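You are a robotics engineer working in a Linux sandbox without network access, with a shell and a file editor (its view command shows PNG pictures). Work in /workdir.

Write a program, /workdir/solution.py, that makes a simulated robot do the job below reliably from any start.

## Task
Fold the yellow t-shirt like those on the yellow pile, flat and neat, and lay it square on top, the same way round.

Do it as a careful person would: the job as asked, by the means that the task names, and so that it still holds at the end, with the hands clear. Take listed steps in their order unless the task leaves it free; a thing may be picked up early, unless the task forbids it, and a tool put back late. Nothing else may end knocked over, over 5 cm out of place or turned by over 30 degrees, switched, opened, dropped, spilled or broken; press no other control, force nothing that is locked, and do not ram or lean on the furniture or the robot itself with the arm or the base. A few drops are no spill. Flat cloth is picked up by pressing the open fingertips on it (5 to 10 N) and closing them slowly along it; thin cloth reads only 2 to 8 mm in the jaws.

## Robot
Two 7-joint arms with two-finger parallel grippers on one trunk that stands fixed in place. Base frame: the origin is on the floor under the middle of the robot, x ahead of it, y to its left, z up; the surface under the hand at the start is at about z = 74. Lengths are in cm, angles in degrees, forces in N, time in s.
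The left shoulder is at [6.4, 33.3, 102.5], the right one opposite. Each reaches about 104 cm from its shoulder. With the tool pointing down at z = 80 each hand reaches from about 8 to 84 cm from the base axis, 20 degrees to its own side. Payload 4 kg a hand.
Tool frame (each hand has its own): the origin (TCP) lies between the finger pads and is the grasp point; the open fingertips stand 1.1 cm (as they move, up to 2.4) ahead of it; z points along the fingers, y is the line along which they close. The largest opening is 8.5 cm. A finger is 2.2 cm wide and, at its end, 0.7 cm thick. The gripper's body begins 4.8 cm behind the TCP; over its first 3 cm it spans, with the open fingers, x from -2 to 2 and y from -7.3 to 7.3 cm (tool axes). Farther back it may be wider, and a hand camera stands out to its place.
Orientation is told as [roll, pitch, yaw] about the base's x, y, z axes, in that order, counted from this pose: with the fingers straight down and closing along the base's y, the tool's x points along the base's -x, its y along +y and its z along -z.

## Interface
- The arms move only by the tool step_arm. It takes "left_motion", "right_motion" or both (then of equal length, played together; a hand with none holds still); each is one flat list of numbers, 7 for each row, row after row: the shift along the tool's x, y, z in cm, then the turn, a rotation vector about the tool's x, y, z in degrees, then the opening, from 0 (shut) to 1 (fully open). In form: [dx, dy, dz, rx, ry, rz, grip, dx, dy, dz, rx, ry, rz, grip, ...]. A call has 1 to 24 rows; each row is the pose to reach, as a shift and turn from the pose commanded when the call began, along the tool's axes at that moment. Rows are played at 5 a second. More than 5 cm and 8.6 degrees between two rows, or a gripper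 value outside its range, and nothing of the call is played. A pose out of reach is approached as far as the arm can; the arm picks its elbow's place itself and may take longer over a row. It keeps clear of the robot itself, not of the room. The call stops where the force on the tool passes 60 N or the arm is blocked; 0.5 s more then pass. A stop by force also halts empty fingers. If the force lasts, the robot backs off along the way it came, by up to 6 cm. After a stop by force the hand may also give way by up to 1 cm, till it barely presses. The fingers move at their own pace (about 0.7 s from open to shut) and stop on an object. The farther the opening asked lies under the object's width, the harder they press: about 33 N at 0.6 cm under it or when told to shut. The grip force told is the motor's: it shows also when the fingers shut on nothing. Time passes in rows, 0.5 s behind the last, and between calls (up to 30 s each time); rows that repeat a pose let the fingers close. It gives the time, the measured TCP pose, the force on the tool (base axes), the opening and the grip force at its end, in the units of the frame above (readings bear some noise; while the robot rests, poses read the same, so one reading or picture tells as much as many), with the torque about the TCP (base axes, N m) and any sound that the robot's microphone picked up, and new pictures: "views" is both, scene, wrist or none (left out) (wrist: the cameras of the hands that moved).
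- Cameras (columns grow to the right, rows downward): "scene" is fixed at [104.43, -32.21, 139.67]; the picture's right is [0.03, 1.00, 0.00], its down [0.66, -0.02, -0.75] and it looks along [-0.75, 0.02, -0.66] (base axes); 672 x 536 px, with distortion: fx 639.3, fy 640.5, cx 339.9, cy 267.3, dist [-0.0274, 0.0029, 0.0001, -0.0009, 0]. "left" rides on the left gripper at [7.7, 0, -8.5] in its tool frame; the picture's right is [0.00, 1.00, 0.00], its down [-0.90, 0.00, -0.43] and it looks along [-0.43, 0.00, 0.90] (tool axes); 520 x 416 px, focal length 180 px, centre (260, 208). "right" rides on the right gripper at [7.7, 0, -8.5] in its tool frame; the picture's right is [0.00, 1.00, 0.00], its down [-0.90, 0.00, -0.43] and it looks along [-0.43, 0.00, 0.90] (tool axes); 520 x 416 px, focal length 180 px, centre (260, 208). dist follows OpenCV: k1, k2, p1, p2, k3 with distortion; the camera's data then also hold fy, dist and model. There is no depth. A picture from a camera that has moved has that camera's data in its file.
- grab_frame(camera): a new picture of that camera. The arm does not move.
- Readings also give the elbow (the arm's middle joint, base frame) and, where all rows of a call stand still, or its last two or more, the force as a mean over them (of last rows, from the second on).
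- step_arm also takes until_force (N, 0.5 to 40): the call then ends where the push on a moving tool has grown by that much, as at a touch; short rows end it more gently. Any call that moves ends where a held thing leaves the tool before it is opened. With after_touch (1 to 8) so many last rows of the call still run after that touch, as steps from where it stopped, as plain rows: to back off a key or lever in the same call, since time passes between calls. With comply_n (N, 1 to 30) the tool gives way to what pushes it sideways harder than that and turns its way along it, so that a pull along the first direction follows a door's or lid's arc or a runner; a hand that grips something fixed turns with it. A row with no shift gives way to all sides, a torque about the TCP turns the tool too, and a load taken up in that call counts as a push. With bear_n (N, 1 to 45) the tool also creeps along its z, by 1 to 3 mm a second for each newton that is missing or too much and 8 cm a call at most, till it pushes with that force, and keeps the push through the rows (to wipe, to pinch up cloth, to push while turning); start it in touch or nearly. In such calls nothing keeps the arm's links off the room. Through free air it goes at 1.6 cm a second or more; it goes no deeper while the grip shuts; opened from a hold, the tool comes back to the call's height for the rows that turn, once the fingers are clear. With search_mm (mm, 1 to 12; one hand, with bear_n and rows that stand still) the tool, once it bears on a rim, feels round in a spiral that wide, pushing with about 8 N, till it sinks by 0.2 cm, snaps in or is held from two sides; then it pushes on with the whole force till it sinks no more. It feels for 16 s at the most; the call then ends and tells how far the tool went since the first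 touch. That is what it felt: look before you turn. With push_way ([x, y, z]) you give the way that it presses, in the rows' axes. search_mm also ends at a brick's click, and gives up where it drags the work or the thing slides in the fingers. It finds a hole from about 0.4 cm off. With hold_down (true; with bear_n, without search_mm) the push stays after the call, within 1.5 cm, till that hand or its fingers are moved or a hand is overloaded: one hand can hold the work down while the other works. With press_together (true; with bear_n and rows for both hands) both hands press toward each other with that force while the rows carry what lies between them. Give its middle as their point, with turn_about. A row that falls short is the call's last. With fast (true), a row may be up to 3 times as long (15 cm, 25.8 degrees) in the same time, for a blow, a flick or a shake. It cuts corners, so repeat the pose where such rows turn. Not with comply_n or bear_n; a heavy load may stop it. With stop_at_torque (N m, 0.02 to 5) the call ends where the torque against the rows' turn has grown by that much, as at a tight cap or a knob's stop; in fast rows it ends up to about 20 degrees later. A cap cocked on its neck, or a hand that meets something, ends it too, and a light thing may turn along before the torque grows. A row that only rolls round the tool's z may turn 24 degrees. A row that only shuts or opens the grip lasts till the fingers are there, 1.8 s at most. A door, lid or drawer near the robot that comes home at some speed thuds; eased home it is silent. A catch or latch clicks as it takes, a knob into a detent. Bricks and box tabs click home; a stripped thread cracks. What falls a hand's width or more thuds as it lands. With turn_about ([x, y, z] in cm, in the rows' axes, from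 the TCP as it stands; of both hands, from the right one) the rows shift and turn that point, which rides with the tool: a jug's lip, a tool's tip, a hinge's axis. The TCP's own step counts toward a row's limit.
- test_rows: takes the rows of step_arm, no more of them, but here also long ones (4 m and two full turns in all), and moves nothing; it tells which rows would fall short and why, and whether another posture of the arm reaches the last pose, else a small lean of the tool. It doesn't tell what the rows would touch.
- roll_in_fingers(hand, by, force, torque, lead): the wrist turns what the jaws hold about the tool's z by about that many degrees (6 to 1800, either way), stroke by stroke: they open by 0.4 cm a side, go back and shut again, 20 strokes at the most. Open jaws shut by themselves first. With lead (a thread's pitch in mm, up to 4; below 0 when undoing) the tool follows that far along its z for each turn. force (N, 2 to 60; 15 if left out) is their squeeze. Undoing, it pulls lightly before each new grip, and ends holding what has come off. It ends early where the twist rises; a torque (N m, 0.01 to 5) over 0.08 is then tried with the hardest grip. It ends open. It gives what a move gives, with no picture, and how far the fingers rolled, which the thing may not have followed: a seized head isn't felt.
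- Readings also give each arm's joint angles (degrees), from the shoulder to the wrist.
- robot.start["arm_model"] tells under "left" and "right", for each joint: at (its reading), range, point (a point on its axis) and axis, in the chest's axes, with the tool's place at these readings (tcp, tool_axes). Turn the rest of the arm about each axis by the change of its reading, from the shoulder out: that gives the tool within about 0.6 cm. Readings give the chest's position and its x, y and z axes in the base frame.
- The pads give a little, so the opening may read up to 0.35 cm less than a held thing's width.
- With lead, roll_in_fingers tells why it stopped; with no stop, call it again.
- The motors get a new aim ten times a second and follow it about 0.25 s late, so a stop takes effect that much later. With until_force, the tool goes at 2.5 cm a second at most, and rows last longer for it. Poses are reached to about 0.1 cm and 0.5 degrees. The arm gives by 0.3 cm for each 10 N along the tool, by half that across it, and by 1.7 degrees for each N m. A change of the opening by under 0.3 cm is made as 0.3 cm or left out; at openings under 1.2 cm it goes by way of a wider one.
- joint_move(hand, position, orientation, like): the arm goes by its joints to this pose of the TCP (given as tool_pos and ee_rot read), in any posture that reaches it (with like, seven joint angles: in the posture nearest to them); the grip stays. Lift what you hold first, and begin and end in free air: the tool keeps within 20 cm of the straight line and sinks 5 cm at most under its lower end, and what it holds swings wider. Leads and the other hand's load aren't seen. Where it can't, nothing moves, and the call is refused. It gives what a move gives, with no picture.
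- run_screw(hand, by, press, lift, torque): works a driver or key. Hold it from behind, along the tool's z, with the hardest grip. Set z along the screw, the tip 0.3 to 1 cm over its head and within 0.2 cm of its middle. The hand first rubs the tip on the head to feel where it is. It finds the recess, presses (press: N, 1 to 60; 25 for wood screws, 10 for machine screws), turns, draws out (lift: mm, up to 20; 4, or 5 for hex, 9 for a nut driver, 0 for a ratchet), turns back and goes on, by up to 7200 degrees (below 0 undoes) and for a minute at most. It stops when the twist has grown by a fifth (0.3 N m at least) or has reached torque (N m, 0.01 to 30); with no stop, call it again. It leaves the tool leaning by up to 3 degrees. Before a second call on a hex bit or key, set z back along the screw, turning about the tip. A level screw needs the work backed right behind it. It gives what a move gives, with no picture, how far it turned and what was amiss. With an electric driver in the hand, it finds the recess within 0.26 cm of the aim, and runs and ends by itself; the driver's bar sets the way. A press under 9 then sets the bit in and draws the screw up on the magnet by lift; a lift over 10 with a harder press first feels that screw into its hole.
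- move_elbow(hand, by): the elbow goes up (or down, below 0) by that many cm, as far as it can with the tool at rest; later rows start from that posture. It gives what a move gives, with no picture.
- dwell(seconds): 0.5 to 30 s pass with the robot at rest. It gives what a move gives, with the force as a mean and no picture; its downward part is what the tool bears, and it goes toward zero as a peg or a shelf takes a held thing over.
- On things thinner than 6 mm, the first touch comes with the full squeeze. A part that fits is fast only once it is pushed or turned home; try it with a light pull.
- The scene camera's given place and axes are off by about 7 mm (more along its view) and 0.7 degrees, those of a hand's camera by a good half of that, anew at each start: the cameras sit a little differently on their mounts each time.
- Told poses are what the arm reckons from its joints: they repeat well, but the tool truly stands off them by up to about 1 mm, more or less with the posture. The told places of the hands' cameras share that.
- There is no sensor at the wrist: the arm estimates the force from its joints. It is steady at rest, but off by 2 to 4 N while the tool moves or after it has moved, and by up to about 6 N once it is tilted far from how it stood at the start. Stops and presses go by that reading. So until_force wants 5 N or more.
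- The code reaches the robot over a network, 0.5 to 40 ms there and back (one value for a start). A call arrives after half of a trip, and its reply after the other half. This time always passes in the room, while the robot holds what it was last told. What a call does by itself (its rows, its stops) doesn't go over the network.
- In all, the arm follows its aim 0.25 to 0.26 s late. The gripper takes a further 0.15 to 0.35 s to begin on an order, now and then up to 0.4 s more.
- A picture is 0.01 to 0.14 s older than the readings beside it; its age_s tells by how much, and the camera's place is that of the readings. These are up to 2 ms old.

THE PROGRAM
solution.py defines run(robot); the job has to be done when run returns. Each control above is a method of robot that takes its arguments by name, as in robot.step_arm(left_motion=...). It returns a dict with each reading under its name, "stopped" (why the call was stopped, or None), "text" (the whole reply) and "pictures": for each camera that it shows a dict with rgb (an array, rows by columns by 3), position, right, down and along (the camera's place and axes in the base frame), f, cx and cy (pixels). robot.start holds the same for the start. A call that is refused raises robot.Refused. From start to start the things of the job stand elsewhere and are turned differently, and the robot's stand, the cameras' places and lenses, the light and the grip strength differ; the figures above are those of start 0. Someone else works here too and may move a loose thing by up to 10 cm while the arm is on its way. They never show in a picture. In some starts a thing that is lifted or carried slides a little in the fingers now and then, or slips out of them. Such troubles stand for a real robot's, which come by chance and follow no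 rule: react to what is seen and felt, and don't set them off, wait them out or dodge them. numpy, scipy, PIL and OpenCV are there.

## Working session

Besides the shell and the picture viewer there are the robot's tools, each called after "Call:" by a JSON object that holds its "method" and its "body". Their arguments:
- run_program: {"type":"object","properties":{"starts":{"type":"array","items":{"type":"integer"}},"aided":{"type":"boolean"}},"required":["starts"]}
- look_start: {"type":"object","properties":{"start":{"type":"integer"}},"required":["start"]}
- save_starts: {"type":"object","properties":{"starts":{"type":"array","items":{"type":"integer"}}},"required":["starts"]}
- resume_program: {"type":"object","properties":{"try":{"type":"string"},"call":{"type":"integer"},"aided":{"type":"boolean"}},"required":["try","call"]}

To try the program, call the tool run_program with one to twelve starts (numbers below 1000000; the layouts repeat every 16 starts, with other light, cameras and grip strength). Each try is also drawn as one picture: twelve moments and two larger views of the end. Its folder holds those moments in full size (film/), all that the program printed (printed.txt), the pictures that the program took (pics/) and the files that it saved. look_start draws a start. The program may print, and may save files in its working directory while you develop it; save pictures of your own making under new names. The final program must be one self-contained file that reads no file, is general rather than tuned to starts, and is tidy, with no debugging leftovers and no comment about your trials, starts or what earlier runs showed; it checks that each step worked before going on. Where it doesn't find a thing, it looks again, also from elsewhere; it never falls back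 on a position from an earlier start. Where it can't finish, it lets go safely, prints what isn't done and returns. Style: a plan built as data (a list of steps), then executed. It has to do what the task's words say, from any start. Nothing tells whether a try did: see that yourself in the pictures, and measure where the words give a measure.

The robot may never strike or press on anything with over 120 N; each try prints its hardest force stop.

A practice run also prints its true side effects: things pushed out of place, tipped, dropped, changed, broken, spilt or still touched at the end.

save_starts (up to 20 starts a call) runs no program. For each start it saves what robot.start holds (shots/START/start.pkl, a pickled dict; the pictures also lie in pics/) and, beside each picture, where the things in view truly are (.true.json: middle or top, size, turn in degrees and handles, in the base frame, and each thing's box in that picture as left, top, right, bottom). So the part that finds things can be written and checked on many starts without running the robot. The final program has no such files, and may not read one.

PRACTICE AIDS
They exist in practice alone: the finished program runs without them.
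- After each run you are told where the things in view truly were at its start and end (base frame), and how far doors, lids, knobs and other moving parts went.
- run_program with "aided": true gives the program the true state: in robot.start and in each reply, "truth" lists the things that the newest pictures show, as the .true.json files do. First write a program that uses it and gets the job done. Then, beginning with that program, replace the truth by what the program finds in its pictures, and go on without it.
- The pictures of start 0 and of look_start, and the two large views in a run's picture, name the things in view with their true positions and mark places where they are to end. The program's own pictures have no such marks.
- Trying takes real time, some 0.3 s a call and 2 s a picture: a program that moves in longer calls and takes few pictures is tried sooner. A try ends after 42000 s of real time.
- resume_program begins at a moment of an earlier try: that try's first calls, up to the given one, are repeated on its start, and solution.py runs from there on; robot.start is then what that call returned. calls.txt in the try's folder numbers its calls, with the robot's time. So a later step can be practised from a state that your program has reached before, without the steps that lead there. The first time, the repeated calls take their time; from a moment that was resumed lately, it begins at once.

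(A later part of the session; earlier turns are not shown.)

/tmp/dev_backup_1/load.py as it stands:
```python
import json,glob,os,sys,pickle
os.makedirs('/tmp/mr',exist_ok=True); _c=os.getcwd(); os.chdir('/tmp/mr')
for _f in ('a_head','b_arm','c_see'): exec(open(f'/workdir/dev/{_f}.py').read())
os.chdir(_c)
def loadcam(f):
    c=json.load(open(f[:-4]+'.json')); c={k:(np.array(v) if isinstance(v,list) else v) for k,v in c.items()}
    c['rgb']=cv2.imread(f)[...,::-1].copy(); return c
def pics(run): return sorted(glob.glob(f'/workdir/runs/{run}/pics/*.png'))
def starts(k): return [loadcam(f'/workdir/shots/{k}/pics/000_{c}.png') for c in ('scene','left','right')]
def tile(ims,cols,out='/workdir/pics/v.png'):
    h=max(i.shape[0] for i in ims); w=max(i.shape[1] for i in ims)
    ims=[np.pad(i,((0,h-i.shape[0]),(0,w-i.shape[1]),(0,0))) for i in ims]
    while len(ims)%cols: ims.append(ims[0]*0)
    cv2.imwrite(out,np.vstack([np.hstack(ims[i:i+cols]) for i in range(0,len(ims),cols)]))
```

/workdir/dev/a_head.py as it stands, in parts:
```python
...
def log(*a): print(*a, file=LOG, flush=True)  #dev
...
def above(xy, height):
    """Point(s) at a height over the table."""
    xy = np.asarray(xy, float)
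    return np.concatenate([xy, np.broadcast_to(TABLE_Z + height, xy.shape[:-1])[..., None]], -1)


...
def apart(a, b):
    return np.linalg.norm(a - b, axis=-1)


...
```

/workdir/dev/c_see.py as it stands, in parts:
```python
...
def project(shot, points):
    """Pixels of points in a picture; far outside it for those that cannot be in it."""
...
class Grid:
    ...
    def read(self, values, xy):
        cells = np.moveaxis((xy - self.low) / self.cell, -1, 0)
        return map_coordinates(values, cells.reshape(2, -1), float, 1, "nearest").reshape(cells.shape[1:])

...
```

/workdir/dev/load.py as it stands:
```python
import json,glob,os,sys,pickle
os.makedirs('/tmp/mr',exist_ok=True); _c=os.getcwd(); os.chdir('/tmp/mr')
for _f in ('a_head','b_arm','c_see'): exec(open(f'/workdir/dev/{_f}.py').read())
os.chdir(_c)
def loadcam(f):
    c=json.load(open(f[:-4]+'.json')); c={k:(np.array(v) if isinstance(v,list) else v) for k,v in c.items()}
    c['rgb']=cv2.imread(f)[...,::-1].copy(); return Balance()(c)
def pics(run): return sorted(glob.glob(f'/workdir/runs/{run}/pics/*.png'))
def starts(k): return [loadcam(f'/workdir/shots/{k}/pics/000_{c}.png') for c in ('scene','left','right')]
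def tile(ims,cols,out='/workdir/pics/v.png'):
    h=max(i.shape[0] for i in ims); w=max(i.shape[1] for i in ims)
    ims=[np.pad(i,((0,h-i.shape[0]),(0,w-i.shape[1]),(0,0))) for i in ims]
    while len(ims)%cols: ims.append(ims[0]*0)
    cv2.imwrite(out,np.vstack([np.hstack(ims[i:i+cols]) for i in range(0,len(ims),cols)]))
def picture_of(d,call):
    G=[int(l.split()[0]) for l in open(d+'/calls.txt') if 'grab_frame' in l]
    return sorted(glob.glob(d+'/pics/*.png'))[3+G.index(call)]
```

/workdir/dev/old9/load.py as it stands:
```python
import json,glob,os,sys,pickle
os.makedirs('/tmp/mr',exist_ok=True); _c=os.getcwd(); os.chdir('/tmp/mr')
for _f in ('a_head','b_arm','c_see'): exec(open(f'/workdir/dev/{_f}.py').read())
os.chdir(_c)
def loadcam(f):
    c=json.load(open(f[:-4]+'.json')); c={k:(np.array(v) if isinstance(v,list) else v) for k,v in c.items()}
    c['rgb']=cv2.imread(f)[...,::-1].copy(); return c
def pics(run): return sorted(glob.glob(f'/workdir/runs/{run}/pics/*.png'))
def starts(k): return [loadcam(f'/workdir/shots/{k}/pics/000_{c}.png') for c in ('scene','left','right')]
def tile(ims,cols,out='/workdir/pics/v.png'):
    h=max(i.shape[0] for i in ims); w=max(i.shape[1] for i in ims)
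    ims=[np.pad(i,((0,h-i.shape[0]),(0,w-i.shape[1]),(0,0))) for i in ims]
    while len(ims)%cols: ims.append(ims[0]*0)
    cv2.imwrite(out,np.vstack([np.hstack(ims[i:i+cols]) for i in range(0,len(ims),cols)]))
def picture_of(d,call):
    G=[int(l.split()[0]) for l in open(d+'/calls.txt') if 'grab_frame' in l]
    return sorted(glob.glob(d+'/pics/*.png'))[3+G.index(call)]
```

```bash
cd /workdir; ls; ls runs 2>/dev/null | tail -20; cat dev/brief.sh; cat dev/onpile.py; cat dev/side.py; cat dev/mall.sh; cat dev/places.py
```

```text
dev
pics
runs
shots
solution.py
start0
012_start39
012_start40
012_start41
012_start42
012_start43
012_start44
012_start46
012_start47
014_start48
014_start49
014_start50
014_start51
014_start53
014_start54
014_start56
014_start57
014_start58
014_start61
014_start62
014_start63
b=$1; shift
for s in "$@"; do echo "--- $s"; grep "^start\|SETBACK\|FLAT\|HALVED n\|holds\|tauten\|   corner\|   tail\|lead\|felt\|ON PILE\|SHORT\|Trace" runs/${b}_start$s/log.txt | sed 's/np.float64//g; s/ F \[.*\] w/ w/; s/ middle \[[^]]*\]//; s/; the commanded.*//' | cut -c1-175; done
exec(open('/workdir/dev/load.py').read())
import re,ast
ims=[]; B=sys.argv[1]; sc=float(sys.argv[2]); which=[int(c) for c in sys.argv[3]]
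for k in sys.argv[4:]:
    d=f'/workdir/runs/{B}_start{k}'; L=open(d+'/log.txt').read().replace('np.float64','').split('\n')
    G=[int(l.split()[0]) for l in open(d+'/calls.txt') if 'grab_frame' in l]; G=[g for g in G if 'right' in picture_of(d,g)[-12:]]
    steps=[(re.match(r'== (.*) t=',l).group(1),int(l.split()[-1])) for l in L if l.startswith('== ')]
    piles=[(int(re.match(r'\[(\d+)',l).group(1)),l) for l in L if re.match(r'\[\d+\] t=\S+ pile',l)]
    c0=[c for s,c in steps if s.startswith('check the first')][-1]; c1=[c for s,c in steps if s.startswith('pat')][-1]; c2=[c for s,c in steps if s.startswith('check the shirt on')][-1]
    pl=[l for c,l in piles if c<c0][-1]
    m=re.search(r'pile (\[.*?\]) (\S+) .* size (\[.*?\]) misfit \S+ top (\S+) truth (.*)',pl); est=Frame(np.array(eval(m[1])),way(float(m[2]))); half=np.array(eval(m[3]))/2+(0.45,0.6); top=float(m[4])
    tr=eval(m[5]); t=max(tr,key=lambda q:q[0][2]); true=Frame(np.array(t[0][:2]),way(t[1]))
    print(k,'estimate in true frame',r1(true.own(est.origin)),round(wrap(angle(est.up)-angle(true.up)),1),'half',r1(half))
    for j,(c,h) in enumerate(((c0,1.2),(c1,2.5),(c2,2.5))):
        if j not in which: continue
        g=[x for x in G if x>c][0]; shot=loadcam(picture_of(d,g))
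        v=View(shot,est.origin,top+h,22,lambda level: apart(level[...,:2],est.origin)<21)
        x,y=est.own(v.grid.xy[v.print]); rx,ry=est.own(v.rim); sh=Frame(est.at(x.mean(),y.max()-EARS),est.up); col=v.collar(sh)
        print(f'   {j} x {r1([rx.min(),rx.max()])} y {r1([ry.min(),ry.max()])} print x {x.mean():.1f} ears {y.max():.1f} collar {x.mean()+col:.1f} area {v.area(v.print):.0f} wrinkles {v.wrinkles(est,16,-10,6):.2f} overhang {(np.abs(est.own(v.rim)).max(1)-half).max():.1f}')
        X,Y=np.meshgrid(np.arange(-22,16,1/sc),np.arange(17,-17,-1/sc)); im=sample(shot,above(true.at(X,Y),top+h),shot['rgb'])[...,::-1].copy()
        px=lambda a,b:(int((a+22)*sc),int((17-b)*sc))
        cv2.rectangle(im,px(-9.45,11.45),px(9.45,-11.45),(255,0,255),1); cv2.putText(im,f'{k} {j}',(3,14),0,.5,(255,255,255),1); ims.append(im)
tile(ims,min(len(ims),int(1900/(38*sc))//len(which)*len(which)))
exec(open('/workdir/dev/load.py').read())
import re
ims=[]; B=sys.argv[1]
for k in sys.argv[2:]:
    d=f'/workdir/runs/{B}_start{k}'; L=open(d+'/log.txt').read().replace('np.float64','').split('\n')
    A=[int(l.split()[0]) for l in open(d+'/calls.txt') if 'grab_frame' in l]; G=[g for g in A if 'scene' in picture_of(d,g)[-12:]]
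    steps=[(re.match(r'== (.*) t=',l).group(1),int(l.split()[-1])) for l in L if l.startswith('== ')]
    piles=[(int(re.match(r'\[(\d+)',l).group(1)),l) for l in L if re.match(r'\[\d+\] t=\S+ pile',l)]
    c0=[c for s,c in steps if s.startswith('check the first')][-1]; c2=[c for s,c in steps if s.startswith('check the shirt on')][-1]
    pl=[l for c,l in piles if c<c0][-1]; o=np.array(eval(re.search(r'pile (\[.*?\])',pl)[1]))
    for g in ([x for x in G if x>c0][0],[x for x in G if x>c2][0]):
        shot=loadcam(picture_of(d,g)); p=project(shot,above(o,5)); dist=apart(above(o,5),shot['position']); r=20/dist*shot['f']; s=230/r
        im=cv2.warpAffine(shot['rgb'][...,::-1],np.array([[s,0,230-s*p[0]],[0,s,180-s*p[1]]]),(460,360),flags=cv2.INTER_CUBIC); cv2.putText(im,f'{k} {g}',(3,14),0,.5,(255,255,255),1); ims.append(im)
tile(ims,4)
cd /workdir
(OMP_NUM_THREADS=1 python3 dev/mockrun.py 0 1 2 3 4 5 6 7 > /tmp/o1 2>&1 & OMP_NUM_THREADS=1 python3 dev/mockrun.py 8 9 10 11 12 13 14 15 > /tmp/o2 2>&1; wait); cat /tmp/o1 /tmp/o2 | grep -v "joint_move" | uniq -w 22 | cut -c1-150
for k in $(seq 0 15); do echo $k $(grep -ho "waits.*" /tmp/mr/$k/log.txt) pushes $(grep -c "   push " /tmp/mr/$k/log.txt) swings $(grep -c "   swing " /tmp/mr/$k/log.txt) $(grep "TIGHT\|FLIP" /tmp/mr/$k/log.txt | sed 's/TIGHT /T/'); done
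import sys,runpy,os,numpy as np,cv2,pickle
sys.path.insert(0,'/workdir/dev'); from mock import Mock; from world import World
_o={}; exec(open('/workdir/dev/ortho.py').read(),_o)
os.makedirs('/tmp/pl',exist_ok=True); os.chdir('/tmp/pl')
def job_of(k):
    ns={'__name__':'sol'}; exec(open('/workdir/solution.py').read(),ns)
    m=Mock(k%16); m.world=World(m,_o['Table'](*_o['front_edge'](list(m.start['pictures'].values()))),k); m.start['truth']=m.world.truth()
    job=ns['Job'](m); f=f'/tmp/pl/{k}.pkl'; F=ns['Frame']
    if os.path.exists(f):
        for a,v in pickle.load(open(f,'rb')).items(): setattr(job,a,F(v[0],v[1]) if isinstance(v,tuple) and len(v)==3 and isinstance(v[2],str) else v)
    else:
        ns['variants'](m); job.survey(); job.find_pile()
        pickle.dump({a:((v.origin,v.up,'F') if isinstance(v,F) else v) for a,v in vars(job).items() if a not in('robot','view','state')},open(f,'wb'))
    return ns,job
```

```bash
cd /workdir; python3 dev/onpile.py 014 7 012 48 49 50 51 54 56 57 58 61; ls runs/014_start57; tail -30 runs/014_start57/printed.txt; ls runs/014_start57/* | head -30
```

```text
48 estimate in true frame [-0.2, 0.5] 0.5 half [9.2, 11.6]
   0 x [-16.3, 9.8] y [-12.0, 10.6] print x 0.8 ears -2.2 collar 1.8 area 89 wrinkles 0.26 overhang 7.1
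   1 x [-8.3, 8.9] y [-12.5, 10.0] print x -0.0 ears -2.2 collar 0.5 area 83 wrinkles 0.29 overhang 0.9
   2 x [-8.3, 9.0] y [-12.1, 9.7] print x 0.1 ears -2.0 collar 0.6 area 81 wrinkles 0.27 overhang 0.5
49 estimate in true frame [0.4, 0.6] 1.4 half [9.4, 11.6]
   0 x [-16.3, 10.7] y [-12.5, 10.3] print x 1.3 ears -1.7 collar 1.3 area 89 wrinkles 0.03 overhang 6.9
   1 x [-8.0, 10.1] y [-13.8, 10.2] print x 0.1 ears -2.2 collar 0.1 area 90 wrinkles 0.19 overhang 2.2
   2 x [-8.0, 10.1] y [-13.8, 10.3] print x 0.3 ears -1.9 collar 0.6 area 84 wrinkles 0.25 overhang 2.2
50 estimate in true frame [0.2, 0.6] 0.1 half [9.4, 11.6]
   0 x [-16.3, 11.8] y [-12.5, 11.0] print x 1.1 ears -2.7 collar 1.3 area 77 wrinkles 0.17 overhang 7.0
   1 x [-8.7, 11.1] y [-11.7, 11.1] print x 0.5 ears -2.5 collar 0.3 area 76 wrinkles 0.23 overhang 1.7
   2 x [-8.8, 11.1] y [-11.5, 11.1] print x 0.3 ears -2.4 collar 0.3 area 75 wrinkles 0.26 overhang 1.8
51 estimate in true frame [-0.0, 0.3] 1.5 half [9.4, 11.6]
   0 x [-16.6, 10.2] y [-12.6, 10.3] print x 1.0 ears -2.0 collar 1.0 area 85 wrinkles 0.09 overhang 7.3
   1 x [-7.9, 9.5] y [-12.2, 10.3] print x 0.0 ears -1.8 collar -0.2 area 85 wrinkles 0.12 overhang 0.6
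   2 x [-7.9, 9.5] y [-12.2, 10.3] print x 0.2 ears -1.6 collar 0.2 area 82 wrinkles 0.15 overhang 0.6
54 estimate in true frame [-0.6, -0.3] 1.1 half [9.5, 11.8]
   0 x [-17.8, 10.2] y [-11.9, 10.9] print x 0.6 ears -2.4 collar 0.3 area 82 wrinkles 0.21 overhang 8.3
   1 x [-8.4, 10.8] y [-12.3, 11.1] print x 0.5 ears -2.0 collar -0.3 area 85 wrinkles 0.17 overhang 1.3
   2 x [-8.3, 10.7] y [-12.1, 11.0] print x 0.3 ears -2.0 collar -0.7 area 83 wrinkles 0.32 overhang 1.2
56 estimate in true frame [-0.5, 0.6] 1.0 half [9.6, 11.9]
   0 x [-17.5, 11.9] y [-12.5, 9.9] print x 1.0 ears -2.2 collar 1.7 area 92 wrinkles 0.09 overhang 7.9
   1 x [-8.2, 11.0] y [-14.1, 10.1] print x -0.1 ears -2.6 collar 0.6 area 77 wrinkles 0.18 overhang 2.2
   2 x [-8.0, 11.2] y [-13.9, 10.1] print x -0.4 ears -2.6 collar 0.9 area 76 wrinkles 0.19 overhang 2.0
57 estimate in true frame [0.0, 0.4] 0.8 half [9.2, 11.5]
   0 x [-16.9, 9.8] y [-10.7, 10.9] print x 0.2 ears -1.8 collar 1.2 area 81 wrinkles 0.12 overhang 7.7
   1 x [-8.0, 9.4] y [-10.3, 10.3] print x -0.8 ears -1.8 collar -0.3 area 78 wrinkles 0.12 overhang 0.2
   2 x [-8.1, 9.5] y [-10.3, 10.3] print x -0.8 ears -1.8 collar -0.3 area 76 wrinkles 0.17 overhang 0.2
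58 estimate in true frame [-0.6, 0.7] 0.9 half [9.4, 11.6]
   0 x [-16.2, 9.1] y [-11.1, 11.8] print x 0.6 ears -1.2 collar 1.1 area 87 wrinkles 0.10 overhang 6.8
   1 x [-9.2, 8.5] y [-10.7, 10.8] print x -0.9 ears -1.3 collar 0.3 area 85 wrinkles 0.12 overhang -0.2
   2 x [-9.2, 8.4] y [-10.7, 10.7] print x -0.8 ears -1.3 collar 0.5 area 83 wrinkles 0.10 overhang -0.2
61 estimate in true frame [-0.0, 0.4] 1.2 half [9.4, 11.8]
   0 x [-17.6, 9.9] y [-11.4, 11.2] print x 0.8 ears -1.6 collar 1.5 area 90 wrinkles 0.05 overhang 8.2
   1 x [-7.9, 9.6] y [-11.8, 10.8] print x -0.4 ears -1.7 collar -0.7 area 86 wrinkles 0.08 overhang 0.1
   2 x [-7.9, 10.0] y [-11.8, 10.7] print x 0.1 ears -1.5 collar -0.2 area 85 wrinkles 0.20 overhang 0.5
calls.txt
film
film.png
log.txt
map.png
pics
printed.txt
solution.py
state119.z
state137.z
state81.z
v011_pile.png
v013_tip.png
v023_tail.png
v038_corner.png
v053_flat.png
v067_flat.png
v080_flat.png
v094_halved.png
v097_pile.png
v109_pile.png
v118_pile.png
v121_halved.png
v157_pile.png
v176_pile.png
runs/014_start57/calls.txt
runs/014_start57/film.png
runs/014_start57/log.txt
runs/014_start57/map.png
runs/014_start57/printed.txt
runs/014_start57/solution.py
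runs/014_start57/state119.z
runs/014_start57/state137.z
runs/014_start57/state81.z
runs/014_start57/v011_pile.png
runs/014_start57/v013_tip.png
runs/014_start57/v023_tail.png
runs/014_start57/v038_corner.png
runs/014_start57/v053_flat.png
runs/014_start57/v067_flat.png
runs/014_start57/v080_flat.png
runs/014_start57/v094_halved.png
runs/014_start57/v097_pile.png
runs/014_start57/v109_pile.png
runs/014_start57/v118_pile.png
runs/014_start57/v121_halved.png
runs/014_start57/v157_pile.png
runs/014_start57/v176_pile.png

runs/014_start57/film:
00_0s.png
01_25s.png
02_60s.png
03_81s.png
04_121s.png
```

View /workdir/pics/v.png

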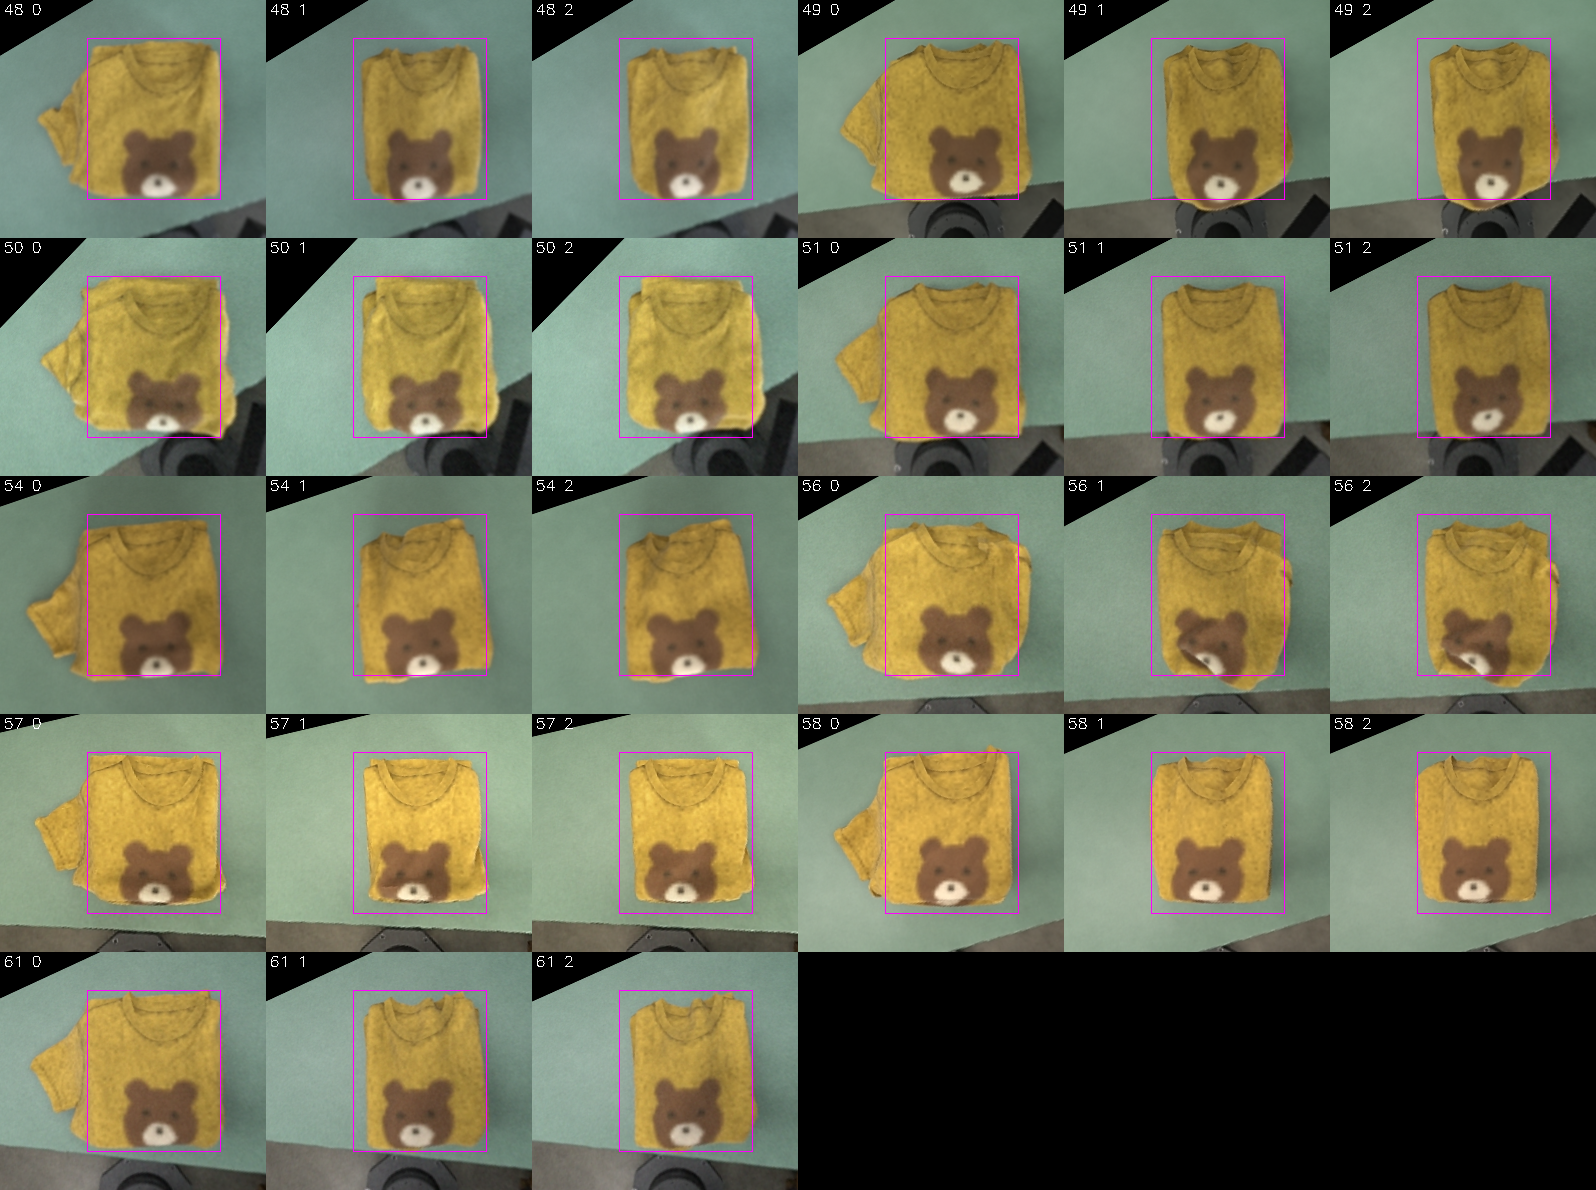

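```bash
cd /workdir; for s in 48 49 50 51 54 56 57 58 61; do echo "--- $s $(grep '^start' runs/014_start$s/log.txt | cut -c1-120)"; sed -n '/== take the halved/,/== pat/p' runs/014_start$s/log.txt | grep "pinch\|held at\|HALVED n" | sed 's/np.float64//g; s/ at \[[^]]*\] head/ head/' | cut -c1-170; done
```

```text
--- 48 start 0 {'stroke': 0.3, 'open': 3.0, 'path': [(13, 13.8), (7.3, 9.3)], 'near': 0.9, 'stop': 320}
[130] t=276.1 HALVED near 22.5 far [43.9, 44.1, 43.9, 43.6] sides [16.4, 17.7] crooked 0.11 wrinkles 0.12 print 80 collar 0.75
   pinch left head -18 lean 40 shift 0.1 touch (-0.28, -0.9) F 0.1 3.8 width 0.41 t=291.3
   pinch right head -18 lean 10 shift 0.1 touch (-0.15, 2.8) F 1.2 6.4 width 0.41 t=291.3
   held at [[7.9, 24.0], [8.7, 41.7]] middle 33.3
   pinch left head -63 lean 30 shift 1.5 touch (-0.1, 1.3) F -0.4 4.2 width 0.41 t=317.4
   pinch right head -62 lean -2 shift 1.5 touch (-0.21, 5.1) F 1.7 7.7 width 0.19 t=317.4
   pinch right head -62 lean -2 shift 1.5 touch (-0.19, 4.4) F 0.9 8.8 width 0.27 t=328.7
   held at [[-5.4, -8.8], [-4.9, 8.2]]
--- 49 start 1 {'stroke': 1.5, 'open': 3.0, 'path': [(13, 13.8), (7.3, 9.3)], 'near': 0.9, 'stop': 320}
[142] t=295.1 HALVED near 21.3 far [39.8, 42.0, 42.7, 41.5] sides [14.8, 17.5] crooked 0.07 wrinkles 0.05 print 88 collar 0.5
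   pinch left head -47 lean 30 shift 0.4 touch (-0.4, 2.3) F -0.8 5.0 width 0.2 t=308.3
   pinch right head -35 lean 0 shift 0.1 touch (-0.27, 1.3) F 0.2 5.7 width 0.6 t=308.3
   pinch left head -47 lean 30 shift 0.4 touch (-0.31, 0.5) F -0.9 5.2 width 0.32 t=316.8
   held at [[7.6, 23.6], [8.1, 40.8]] middle 32.6
   pinch left head -51 lean 30 shift 1.5 touch (0.16, 3.7) F 0.1 5.9 width 0.2 t=344.2
   pinch right head -51 lean -0 shift 1.5 touch (0.15, 2.0) F -1.2 5.6 width 0.29 t=344.2
   pinch left head -50 lean 30 shift 1.5 touch (0.1, 2.7) F 0.1 6.2 width 0.29 t=352.8
   held at [[-4.9, -10.1], [-5.4, 7.9]]
--- 50 start 2 {'stroke': 0.3, 'open': 3.8, 'path': [(9, 11.8), (7, 9)], 'near': 0.9, 'stop': 320}
[109] t=229.3 HALVED near 23.4 far [42.9, 44.7, 44.9, 44.1] sides [14.9, 17.3] crooked 0.11 wrinkles 0.13 print 72 collar -1.0
   pinch left head -32 lean 30 shift 0.1 touch (-0.5, 3.1) F -0.3 5.9 width 0.23 t=244.7
   pinch right head -24 lean -2 shift 0.1 touch (-0.13, 3.8) F 1.8 6.6 width 0.47 t=244.7
   pinch left head -32 lean 30 shift 0.1 touch (-0.55, 4.9) F 0.1 7.9 width 0.59 t=256.1
   held at [[7.7, 25.5], [6.7, 41.2]] middle 34.2
   pinch left head -76 lean 26 shift 1.9 touch (-0.25, -0.9) F 0.9 4.4 width 0.35 t=282.0
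   pinch right head -76 lean -12 shift 1.9 touch (-0.27, 3.1) F 0.5 7.8 width 0.27 t=282.0
   held at [[-4.6, -8.0], [-4.6, 7.8]]
--- 51 start 3 {'stroke': 1.5, 'open': 3.8, 'path': [(13, 13.8), (7.3, 9.3)], 'near': 0.9, 'stop': 320}
[132] t=289.3 HALVED near 21.1 far [41.5, 42.4, 42.1, 40.7] sides [15.6, 16.5] crooked 0.17 wrinkles 0.04 print 88 collar 0.25
   pinch left head -48 lean 30 shift 0.5 touch (-0.13, 2.5) F 0.6 5.6 width 0.2 t=302.1
   pinch right head -33 lean -2 shift 0.0 touch (-0.13, 1.4) F -0.9 4.5 width 0.65 t=302.1
   pinch left head -48 lean 30 shift 0.5 touch (-0.12, 1.4) F 0.5 7.5 width 0.43 t=314.0
   held at [[7.5, 23.3], [8.0, 40.2]] middle 32.5
   pinch left head -47 lean 30 shift 1.9 touch (-0.01, 0.0) F 1.4 5.0 width 0.32 t=336.4
   pinch right head -47 lean -0 shift 1.9 touch (0.17, 0.9) F -1.5 5.2 width 0.4 t=336.4
   held at [[-4.5, -10.4], [-4.6, 7.3]]
--- 54 start 5 {'stroke': 1.5, 'open': 3.0, 'path': [(9, 11.8), (7, 9)], 'near': 0.9, 'stop': 320}
[97] t=195.2 HALVED near 22.4 far [45.0, 44.8, 44.3, 44.4] sides [16.6, 16.6] crooked 0.03 wrinkles 0.08 print 81 collar 0.5
   pinch left head -34 lean 30 shift 0.2 touch (-0.34, -1.2) F -1.6 1.9 width 0.23 t=210.8
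   pinch right head -29 lean 6 shift 0.1 touch (-0.14, 2.0) F 0.0 4.4 width 0.69 t=210.8
   pinch left head -34 lean 30 shift 0.2 touch (-0.48, 1.0) F -0.1 5.5 width 0.73 t=223.8
   held at [[7.7, 24.7], [8.4, 41.5]] middle 33.6
   pinch left head -33 lean 40 shift 1.5 touch (-0.18, -0.8) F -1.1 3.4 width 0.63 t=251.6
   pinch right head -33 lean 10 shift 1.5 touch (-0.07, 2.0) F -0.5 5.2 width 0.4 t=251.6
   held at [[-5.4, -9.0], [-5.4, 8.8]]
--- 56 start 6 {'stroke': 0.3, 'open': 3.8, 'path': [(13, 13.8), (7.3, 9.3)], 'near': 1.4, 'stop': 320}
[107] t=219.1 HALVED near 22.8 far [45.8, 45.9, 45.4, 45.3] sides [18.0, 17.0] crooked 0.08 wrinkles 0.08 print 79 collar 0.25
   pinch left head -30 lean 36 shift 0.0 touch (-0.49, 3.1) F 1.8 10.8 width 0.28 t=232.2
   pinch right head 41 lean 32 shift 1.9 touch (-0.2, 2.4) F 0.1 5.4 width 0.32 t=232.2
   held at [[7.7, 24.9], [6.9, 39.6]] middle 34.3
   pinch left head 0 lean 40 shift 1.9 touch (-0.05, 4.7) F 1.7 8.5 width 0.28 t=261.3
   pinch right head -2 lean 18 shift 1.9 touch (-0.1, 2.5) F 0.5 4.2 width 0.24 t=261.3
   pinch right head -2 lean 18 shift 1.9 touch (-0.03, 1.4) F 0.4 5.1 width 0.28 t=273.0
   held at [[-4.6, -8.2], [-4.0, 9.0]]
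--- 57 start 7 {'stroke': 1.5, 'open': 3.8, 'path': [(13, 13.8), (7.3, 9.3)], 'near': 1.4, 'stop': 320}
[121] t=278.3 HALVED near 22.9 far [44.3, 44.3, 44.0, 43.8] sides [17.5, 16.2] crooked 0.04 wrinkles 0.05 print 75 collar -0.5
   pinch left head -62 lean 32 shift 1.1 touch (-0.22, 0.5) F -0.4 2.6 width 0.43 t=291.7
   pinch right head -21 lean 2 shift 0.1 touch (-0.14, 3.2) F 1.3 7.0 width 0.68 t=291.7
   held at [[7.4, 25.6], [7.2, 41.3]] middle 33.6
   pinch left head -64 lean 32 shift 1.8 touch (-0.33, -1.1) F -1.3 2.3 width 0.32 t=314.6
   pinch right head -41 lean -12 shift 1.9 touch (-0.17, 2.8) F 2.6 8.6 width 0.47 t=314.6
   held at [[-4.7, -8.8], [-4.6, 7.6]]
--- 58 start 8 {'stroke': 0.3, 'open': 3.0, 'path': [(9, 11.8), (7, 9)], 'near': 1.4, 'stop': 320}
[97] t=200.2 HALVED near 21.8 far [39.5, 43.1, 43.4, 42.9] sides [15.0, 16.3] crooked 0.10 wrinkles 0.04 print 85 collar 0.75
   pinch left head -39 lean 38 shift 0.2 touch (-0.3, 0.6) F 0.3 7.7 width 0.28 t=215.5
   pinch right head -34 lean 8 shift 0.1 touch (-0.15, 1.3) F -0.2 5.3 width 0.53 t=215.5
   held at [[7.6, 23.9], [8.6, 41.6]] middle 32.8
   pinch left head -11 lean 40 shift 1.5 touch (-0.16, 1.2) F 0.3 5.9 width 0.2 t=248.4
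   pinch right head -15 lean 11 shift 1.5 touch (0.01, 1.4) F -1.5 3.9 width 0.4 t=248.4
   pinch left head -11 lean 40 shift 1.5 touch (-0.19, 2.4) F 0.2 6.5 width 0.25 t=260.3
   pinch left head -11 lean 40 shift 1.5 touch (-0.27, 2.2) F -0.3 7.3 width 0.33 t=272.7
   held at [[-4.4, -9.0], [-5.4, 8.7]]
--- 61 start 9 {'stroke': 1.5, 'open': 3.0, 'path': [(13, 13.8), (7.3, 9.3)], 'near': 1.4, 'stop': 320}
[108] t=227.9 HALVED near 21.7 far [43.2, 43.7, 43.6, 42.9] sides [16.6, 16.3] crooked 0.05 wrinkles 0.02 print 87 collar 0.75
   pinch left head -36 lean 30 shift 0.4 touch (-0.15, 0.4) F 0.2 5.1 width 0.33 t=241.6
   pinch right head -26 lean 8 shift 0.1 touch (-0.16, 4.0) F 1.8 6.4 width 0.43 t=241.6
   held at [[7.5, 23.9], [8.7, 41.7]] middle 32.8
   pinch left head -38 lean 30 shift 1.5 touch (0.16, 1.7) F -0.6 5.8 width 0.23 t=268.1
   pinch right head -38 lean 0 shift 1.5 touch (0.27, 3.8) F 2.3 7.5 width 0.26 t=268.1
   pinch left head -38 lean 30 shift 1.5 touch (0.18, 0.7) F -0.3 6.5 width 0.36 t=279.5
   pinch right head -38 lean 0 shift 1.5 touch (0.27, 3.0) F 0.7 7.6 width 0.36 t=279.5
   held at [[-4.9, -9.2], [-4.9, 8.3]]
```

```bash
cd /workdir; for d in runs/012_start* runs/014_start*; do echo "--- $d"; grep "FLAT\|holds\|SETBACK\|tauten" $d/log.txt | sed 's/np.float64//g' | python3 -c "
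import sys,re
o=[]
for l in sys.stdin:
    m=re.search(r't=(\S+) FLAT top (\S+) max (\S+) low (\S+) wrinkles (\S+) area (\S+) print (\S+) at \[(.*?), (.*?)\]',l)
    if m: o.append(f'[t{float(m[1]):.0f} top{m[2]} mx{m[3]} lo{m[4]} w{m[5]} A{m[6]} x{m[8]}]')
    elif 'holds' in l: o.append(re.search(r\"'(\w+)'\",l)[1][:3])
    elif 'SETBACK' in l: o.append('SET:'+l.strip()[8:30])
    elif 'tauten' in l: o.append(re.search(r'-> (\S+)',l)[1])
print(' '.join(o))
"; done
```

```text
--- runs/012_start34
48.6 40.9 [t145 top2.73 mx5.4 lo2.18 w0.37 A997 x0.1] hem SET:the shirt does not com SET:the shirt's far end is SET:the shirt's far end is 40.9 36.8 [t315 top1.27 mx2.8 lo4.34 w0.36 A1164 x-1.7] hem SET:the shirt does not com 47.5 35.7 [t413 top0.76 mx1.7 lo2.43 w0.55 A1248 x0.5] hem SET:the shirt does not com
--- runs/012_start35
48.9 44.8 [t152 top1.35 mx3.4 lo7.29 w0.16 A981 x-1.2] SET:the shirt does not lie 48.7 34.8 [t278 top0.50 mx1.0 lo2.06 w0.13 A1300 x-0.7] hem 25.8 [t316 top0.41 mx0.7 lo1.58 w0.10 A1263 x0.3] 32.6 SET:the cloth has slipped  [t342 top2.86 mx5.7 lo7.34 w0.37 A728 x-0.0] SET:the shirt does not lie
--- runs/012_start36
SET:stopped in row 6 (righ 48.9 43.1 [t175 top1.05 mx2.8 lo6.78 w0.15 A1062 x-4.0] SET:the shirt does not lie 48.7 35.2 [t298 top0.85 mx2.2 lo1.84 w0.21 A1267 x-1.7] hem 31.5 SET:an arm fell short
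--- runs/012_start37
45.1 28.7 [t118 top0.58 mx1.4 lo1.69 w0.23 A1250 x0.1] 32.9 SET:the cloth has slipped  [t143 top1.72 mx3.2 lo6.14 w0.39 A864 x2.5] SET:the shirt does not lie 48.7 42.3 [t247 top2.56 mx7.3 lo7.92 w0.49 A809 x0.0] SET:the shirt does not lie 49.0 46.0 [t354 top1.20 mx3.6 lo5.20 w0.19 A1098 x-0.5] hem SET:the shirt does not com
--- runs/012_start39
48.4 23.2 [t119 top0.88 mx2.0 lo1.45 w0.18 A1258 x-1.2] sho 33.6 SET:the cloth has slipped  SET:the shirt's far end is SET:the shirt's far end is SET:the shirt's far end is 46.9 SET:no second hold shows w 46.8 SET:an arm fell short 48.5 40.7 [t414 top1.66 mx3.2 lo1.50 w0.32 A1069 x0.3] hem SET:the shirt does not com
--- runs/012_start40
46.3 28.7 [t142 top0.77 mx2.2 lo1.05 w0.21 A1299 x0.3] sho 32.3 [t175 top0.32 mx1.0 lo0.76 w0.12 A1419 x0.2] 29.9 SET:stopped in row 8 (left 49.0 46.1 SET:the cloth has slipped  48.9 46.8 SET:the cloth has slipped 
--- runs/012_start41
42.6 14.9 [t153 top3.58 mx9.0 lo6.40 w0.13 A683 x-1.4] SET:the shirt does not lie 42.4 32.7 [t247 top2.47 mx6.4 lo4.16 w0.30 A923 x1.6] SET:the shirt does not lie 48.5 43.6 [t364 top3.31 mx9.2 lo4.60 w0.08 A697 x4.8] SET:the shirt does not lie
--- runs/012_start42
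48.6 38.9 [t124 top1.20 mx2.4 lo1.31 w0.16 A1194 x0.9] hem SET:the shirt does not com 39.6 36.2 [t218 top4.17 mx9.3 lo10.23 w0.48 A604 x-1.1] SET:the shirt does not lie 48.9 45.0 [t332 top1.27 mx3.7 lo6.96 w0.20 A1006 x-1.0] SET:the shirt does not lie
--- runs/012_start43
46.5 30.7 [t116 top0.65 mx1.7 lo2.20 w0.26 A1298 x0.7] sho 31.3 SET:the cloth has slipped  48.8 SET:an arm fell short 48.6 31.3 [t295 top4.48 mx8.2 lo5.28 w0.39 A607 x4.7] SET:the shirt does not lie 48.3 SET:an arm fell short
--- runs/012_start44
47.8 31.1 [t115 top2.29 mx4.1 lo2.65 w0.42 A957 x-4.3] sle 34.0 [t150 top1.01 mx3.5 lo4.53 w0.35 A1054 x-4.4] hem 31.1 SET:the cloth has slipped  49.0 36.8 [t276 top1.96 mx5.6 lo6.20 w0.19 A905 x-0.6] SET:the shirt does not lie 49.0 SET:stopped in row 2 (left
--- runs/012_start46
45.8 26.7 SET:stopped in row 8 (left SET:the shirt's far end is 48.8 39.8 [t183 top2.74 mx7.2 lo3.29 w0.31 A995 x-2.0] hem SET:the shirt does not com 48.9 36.5 [t328 top1.63 mx5.3 lo2.82 w0.22 A1071 x-0.5] hem SET:the shirt does not com
--- runs/012_start47
47.0 21.0 [t133 top0.90 mx2.5 lo2.79 w0.29 A1142 x-1.6] sho 29.1 [t171 top0.61 mx1.8 lo1.08 w0.21 A1310 x0.5] hem 31.5 [t204 top0.49 mx1.4 lo0.90 w0.13 A1332 x-0.1] 31.3
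--- runs/014_start48
45.0 28.5 [t119 top2.26 mx5.0 lo3.17 w0.38 A938 x-7.1] sho 29.8 [t150 top1.26 mx2.8 lo3.77 w0.11 A1078 x0.0] hem 28.8 [t181 top0.80 mx2.1 lo2.92 w0.17 A1143 x-2.5] sho 30.8 [t211 top1.36 mx4.0 lo2.98 w0.04 A1217 x-1.9] hem 29.3 [t243 top0.36 mx0.9 lo0.91 w0.16 A1334 x-1.6]
--- runs/014_start49
SET:stopped in row 6 (righ 45.0 31.4 [t116 top1.23 mx3.9 lo3.27 w0.25 A1036 x-8.6] sho 30.5 [t152 top1.59 mx5.0 lo5.68 w0.10 A995 x-0.8] hem 30.2 [t185 top0.33 mx0.8 lo0.91 w0.29 A1299 x-3.1] sho 30.9 [t218 top0.23 mx0.8 lo0.75 w0.09 A1391 x-1.2]
--- runs/014_start50
45.0 27.6 [t107 top1.82 mx4.0 lo3.06 w0.38 A997 x-7.4] sho 30.5 [t142 top2.06 mx6.5 lo3.78 w0.13 A1091 x-1.5] hem 29.0 [t174 top0.34 mx1.0 lo0.60 w0.07 A1307 x-1.2]
--- runs/014_start51
45.0 30.2 [t111 top1.45 mx2.9 lo2.87 w0.38 A1016 x-6.7] sho 30.4 [t147 top1.27 mx4.4 lo2.85 w0.21 A1157 x0.7] hem 29.7 [t180 top0.34 mx0.8 lo1.02 w0.27 A1313 x-2.0] sho 30.5 [t214 top0.39 mx1.0 lo0.72 w0.09 A1406 x-0.7]
--- runs/014_start53
45.0 30.2 SET:stopped in row 4 (left 45.5 29.7 [t174 top1.14 mx4.0 lo1.54 w0.26 A1221 x0.2] SET:the shirt does not lie 44.8 25.4 [t272 top1.61 mx3.9 lo2.80 w0.52 A1007 x3.7] sho 30.2 [t306 top0.54 mx1.5 lo0.93 w0.37 A1280 x3.3] hem 31.5 [t341 top0.41 mx2.1 lo0.79 w0.39 A1281 x4.2] sho SET:cut
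--- runs/014_start54
44.9 27.2 [t108 top0.62 mx1.5 lo0.60 w0.34 A1352 x0.6] sho 30.8 [t137 top0.29 mx0.9 lo0.38 w0.20 A1409 x-0.1]
--- runs/014_start56
44.9 27.1 [t129 top0.45 mx1.2 lo0.68 w0.17 A1351 x-1.1] sho 30.3 [t159 top0.26 mx0.6 lo0.53 w0.09 A1420 x0.2]
--- runs/014_start57
44.8 26.7 [t114 top0.91 mx2.2 lo2.28 w0.27 A1191 x-1.2] sho 30.5 [t147 top0.71 mx2.0 lo1.76 w0.20 A1298 x0.1] hem 30.1 [t181 top0.25 mx0.8 lo0.54 w0.11 A1375 x0.1]
--- runs/014_start58
44.9 27.2 [t103 top0.74 mx1.7 lo1.41 w0.30 A1232 x-0.6] sho 29.6 [t138 top0.42 mx0.9 lo1.01 w0.13 A1348 x-0.4]
--- runs/014_start61
40.3 31.7 [t96 top0.41 mx1.8 lo0.93 w0.13 A1317 x0.2] sho 30.1 [t129 top0.45 mx1.1 lo1.03 w0.10 A1387 x-0.1]
--- runs/014_start62
44.9 30.2 [t107 top0.35 mx1.3 lo0.37 w0.15 A1370 x0.0] 41.4 SET:the halves did not lie SET:the halves did not lie [t208 top0.50 mx1.1 lo2.38 w0.16 A1271 x0.6] sho 30.3 [t243 top0.24 mx0.5 lo1.73 w0.15 A1315 x-0.1] hem 30.5 [t287 top0.42 mx0.7 lo2.80 w0.09 A1236 x-0.2] sho 29.7 [t321 top0.29 mx0.9 lo2.16 w0.14 A1260 x0.0] hem SET:cut
--- runs/014_start63
45.0 30.0 [t133 top1.01 mx2.5 lo4.88 w0.55 A941 x-6.1] sle 31.5 [t165 top1.18 mx2.8 lo4.78 w0.35 A1023 x-0.1] hem 30.3 [t199 top0.66 mx2.2 lo2.02 w0.41 A1189 x-6.0] sho 30.4 [t232 top1.37 mx4.4 lo2.99 w0.26 A1163 x-3.5] hem 30.4 [t264 top0.44 mx1.0 lo0.85 w0.46 A1286 x0.1] SET:the shirt does not lie [t269 top0.44 mx0.9 lo0.81 w0.42 A1287 x1.6] sho 30.5 [t302 top0.31 mx1.0 lo0.67 w0.33 A1391 x0.1] SET:the shirt does not lie [t308 top0.30 mx1.1 lo0.69 w0.30 A1390 x-0.5] hem 30.5 [t341 top0.25 mx0.7 lo0.82 w0.34 A1318 x1.0] sho SET:the shirt does not com
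```

```bash
cd /workdir; cat dev/load.py; cat > dev/during.py <<'E'
exec(open('/workdir/dev/load.py').read())
import re
ims=[]; B=sys.argv[1]; step=sys.argv[2]; cam=sys.argv[3]
for k in sys.argv[4:]:
    d=f'/workdir/runs/{B}_start{k}'; L=open(d+'/log.txt').read().replace('np.float64','').split('\n')
    A=[int(l.split()[0]) for l in open(d+'/calls.txt') if 'grab_frame' in l]; G=[g for g in A if cam in picture_of(d,g)[-12:]]
    steps=[(re.match(r'== (.*) t=',l).group(1),int(l.split()[-1])) for l in L if l.startswith('== ')]
    piles=[(int(re.match(r'\[(\d+)',l).group(1)),l) for l in L if re.match(r'\[\d+\] t=\S+ pile',l)]
    i=[i for i,(s,c) in enumerate(steps) if s.startswith(step)][-1]; c0,c1=steps[i][1],steps[i+1][1]
    pl=[l for c,l in piles if c<c0][-1]; o=np.array(eval(re.search(r'pile (\[.*?\])',pl)[1]))
    for g in ([x for x in G if c0-1<=x<=c1+1]+[None]*5)[:5]:
        if g is None: ims.append(np.zeros((300,380,3),np.uint8)); continue
        shot=loadcam(picture_of(d,g))
        if cam=='scene':
            p=project(shot,above(o,10)); dist=apart(above(o,5),shot['position']); r=22/dist*shot['f']; s=190/r
            im=cv2.warpAffine(shot['rgb'][...,::-1],np.array([[s,0,190-s*p[0]],[0,s,150-s*p[1]]]),(380,300),flags=cv2.INTER_CUBIC)
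        else: im=cv2.resize(shot['rgb'][...,::-1],(380,300))
        cv2.putText(im,f'{k} {g}',(3,14),0,.5,(255,255,255),1); ims.append(im)
tile(ims,5)
E
python3 dev/during.py 014 "fold the left" scene 49 50 56 48
```

```text
import json,glob,os,sys,pickle
os.makedirs('/tmp/mr',exist_ok=True); _c=os.getcwd(); os.chdir('/tmp/mr')
for _f in ('a_head','b_arm','c_see'): exec(open(f'/workdir/dev/{_f}.py').read())
os.chdir(_c)
def loadcam(f):
    c=json.load(open(f[:-4]+'.json')); c={k:(np.array(v) if isinstance(v,list) else v) for k,v in c.items()}
    c['rgb']=cv2.imread(f)[...,::-1].copy(); return Balance()(c)
def pics(run): return sorted(glob.glob(f'/workdir/runs/{run}/pics/*.png'))
def starts(k): return [loadcam(f'/workdir/shots/{k}/pics/000_{c}.png') for c in ('scene','left','right')]
def tile(ims,cols,out='/workdir/pics/v.png'):
    h=max(i.shape[0] for i in ims); w=max(i.shape[1] for i in ims)
    ims=[np.pad(i,((0,h-i.shape[0]),(0,w-i.shape[1]),(0,0))) for i in ims]
    while len(ims)%cols: ims.append(ims[0]*0)
    cv2.imwrite(out,np.vstack([np.hstack(ims[i:i+cols]) for i in range(0,len(ims),cols)]))
def picture_of(d,call):
    G=[int(l.split()[0]) for l in open(d+'/calls.txt') if 'grab_frame' in l]
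    return sorted(glob.glob(d+'/pics/*.png'))[3+G.index(call)]
```

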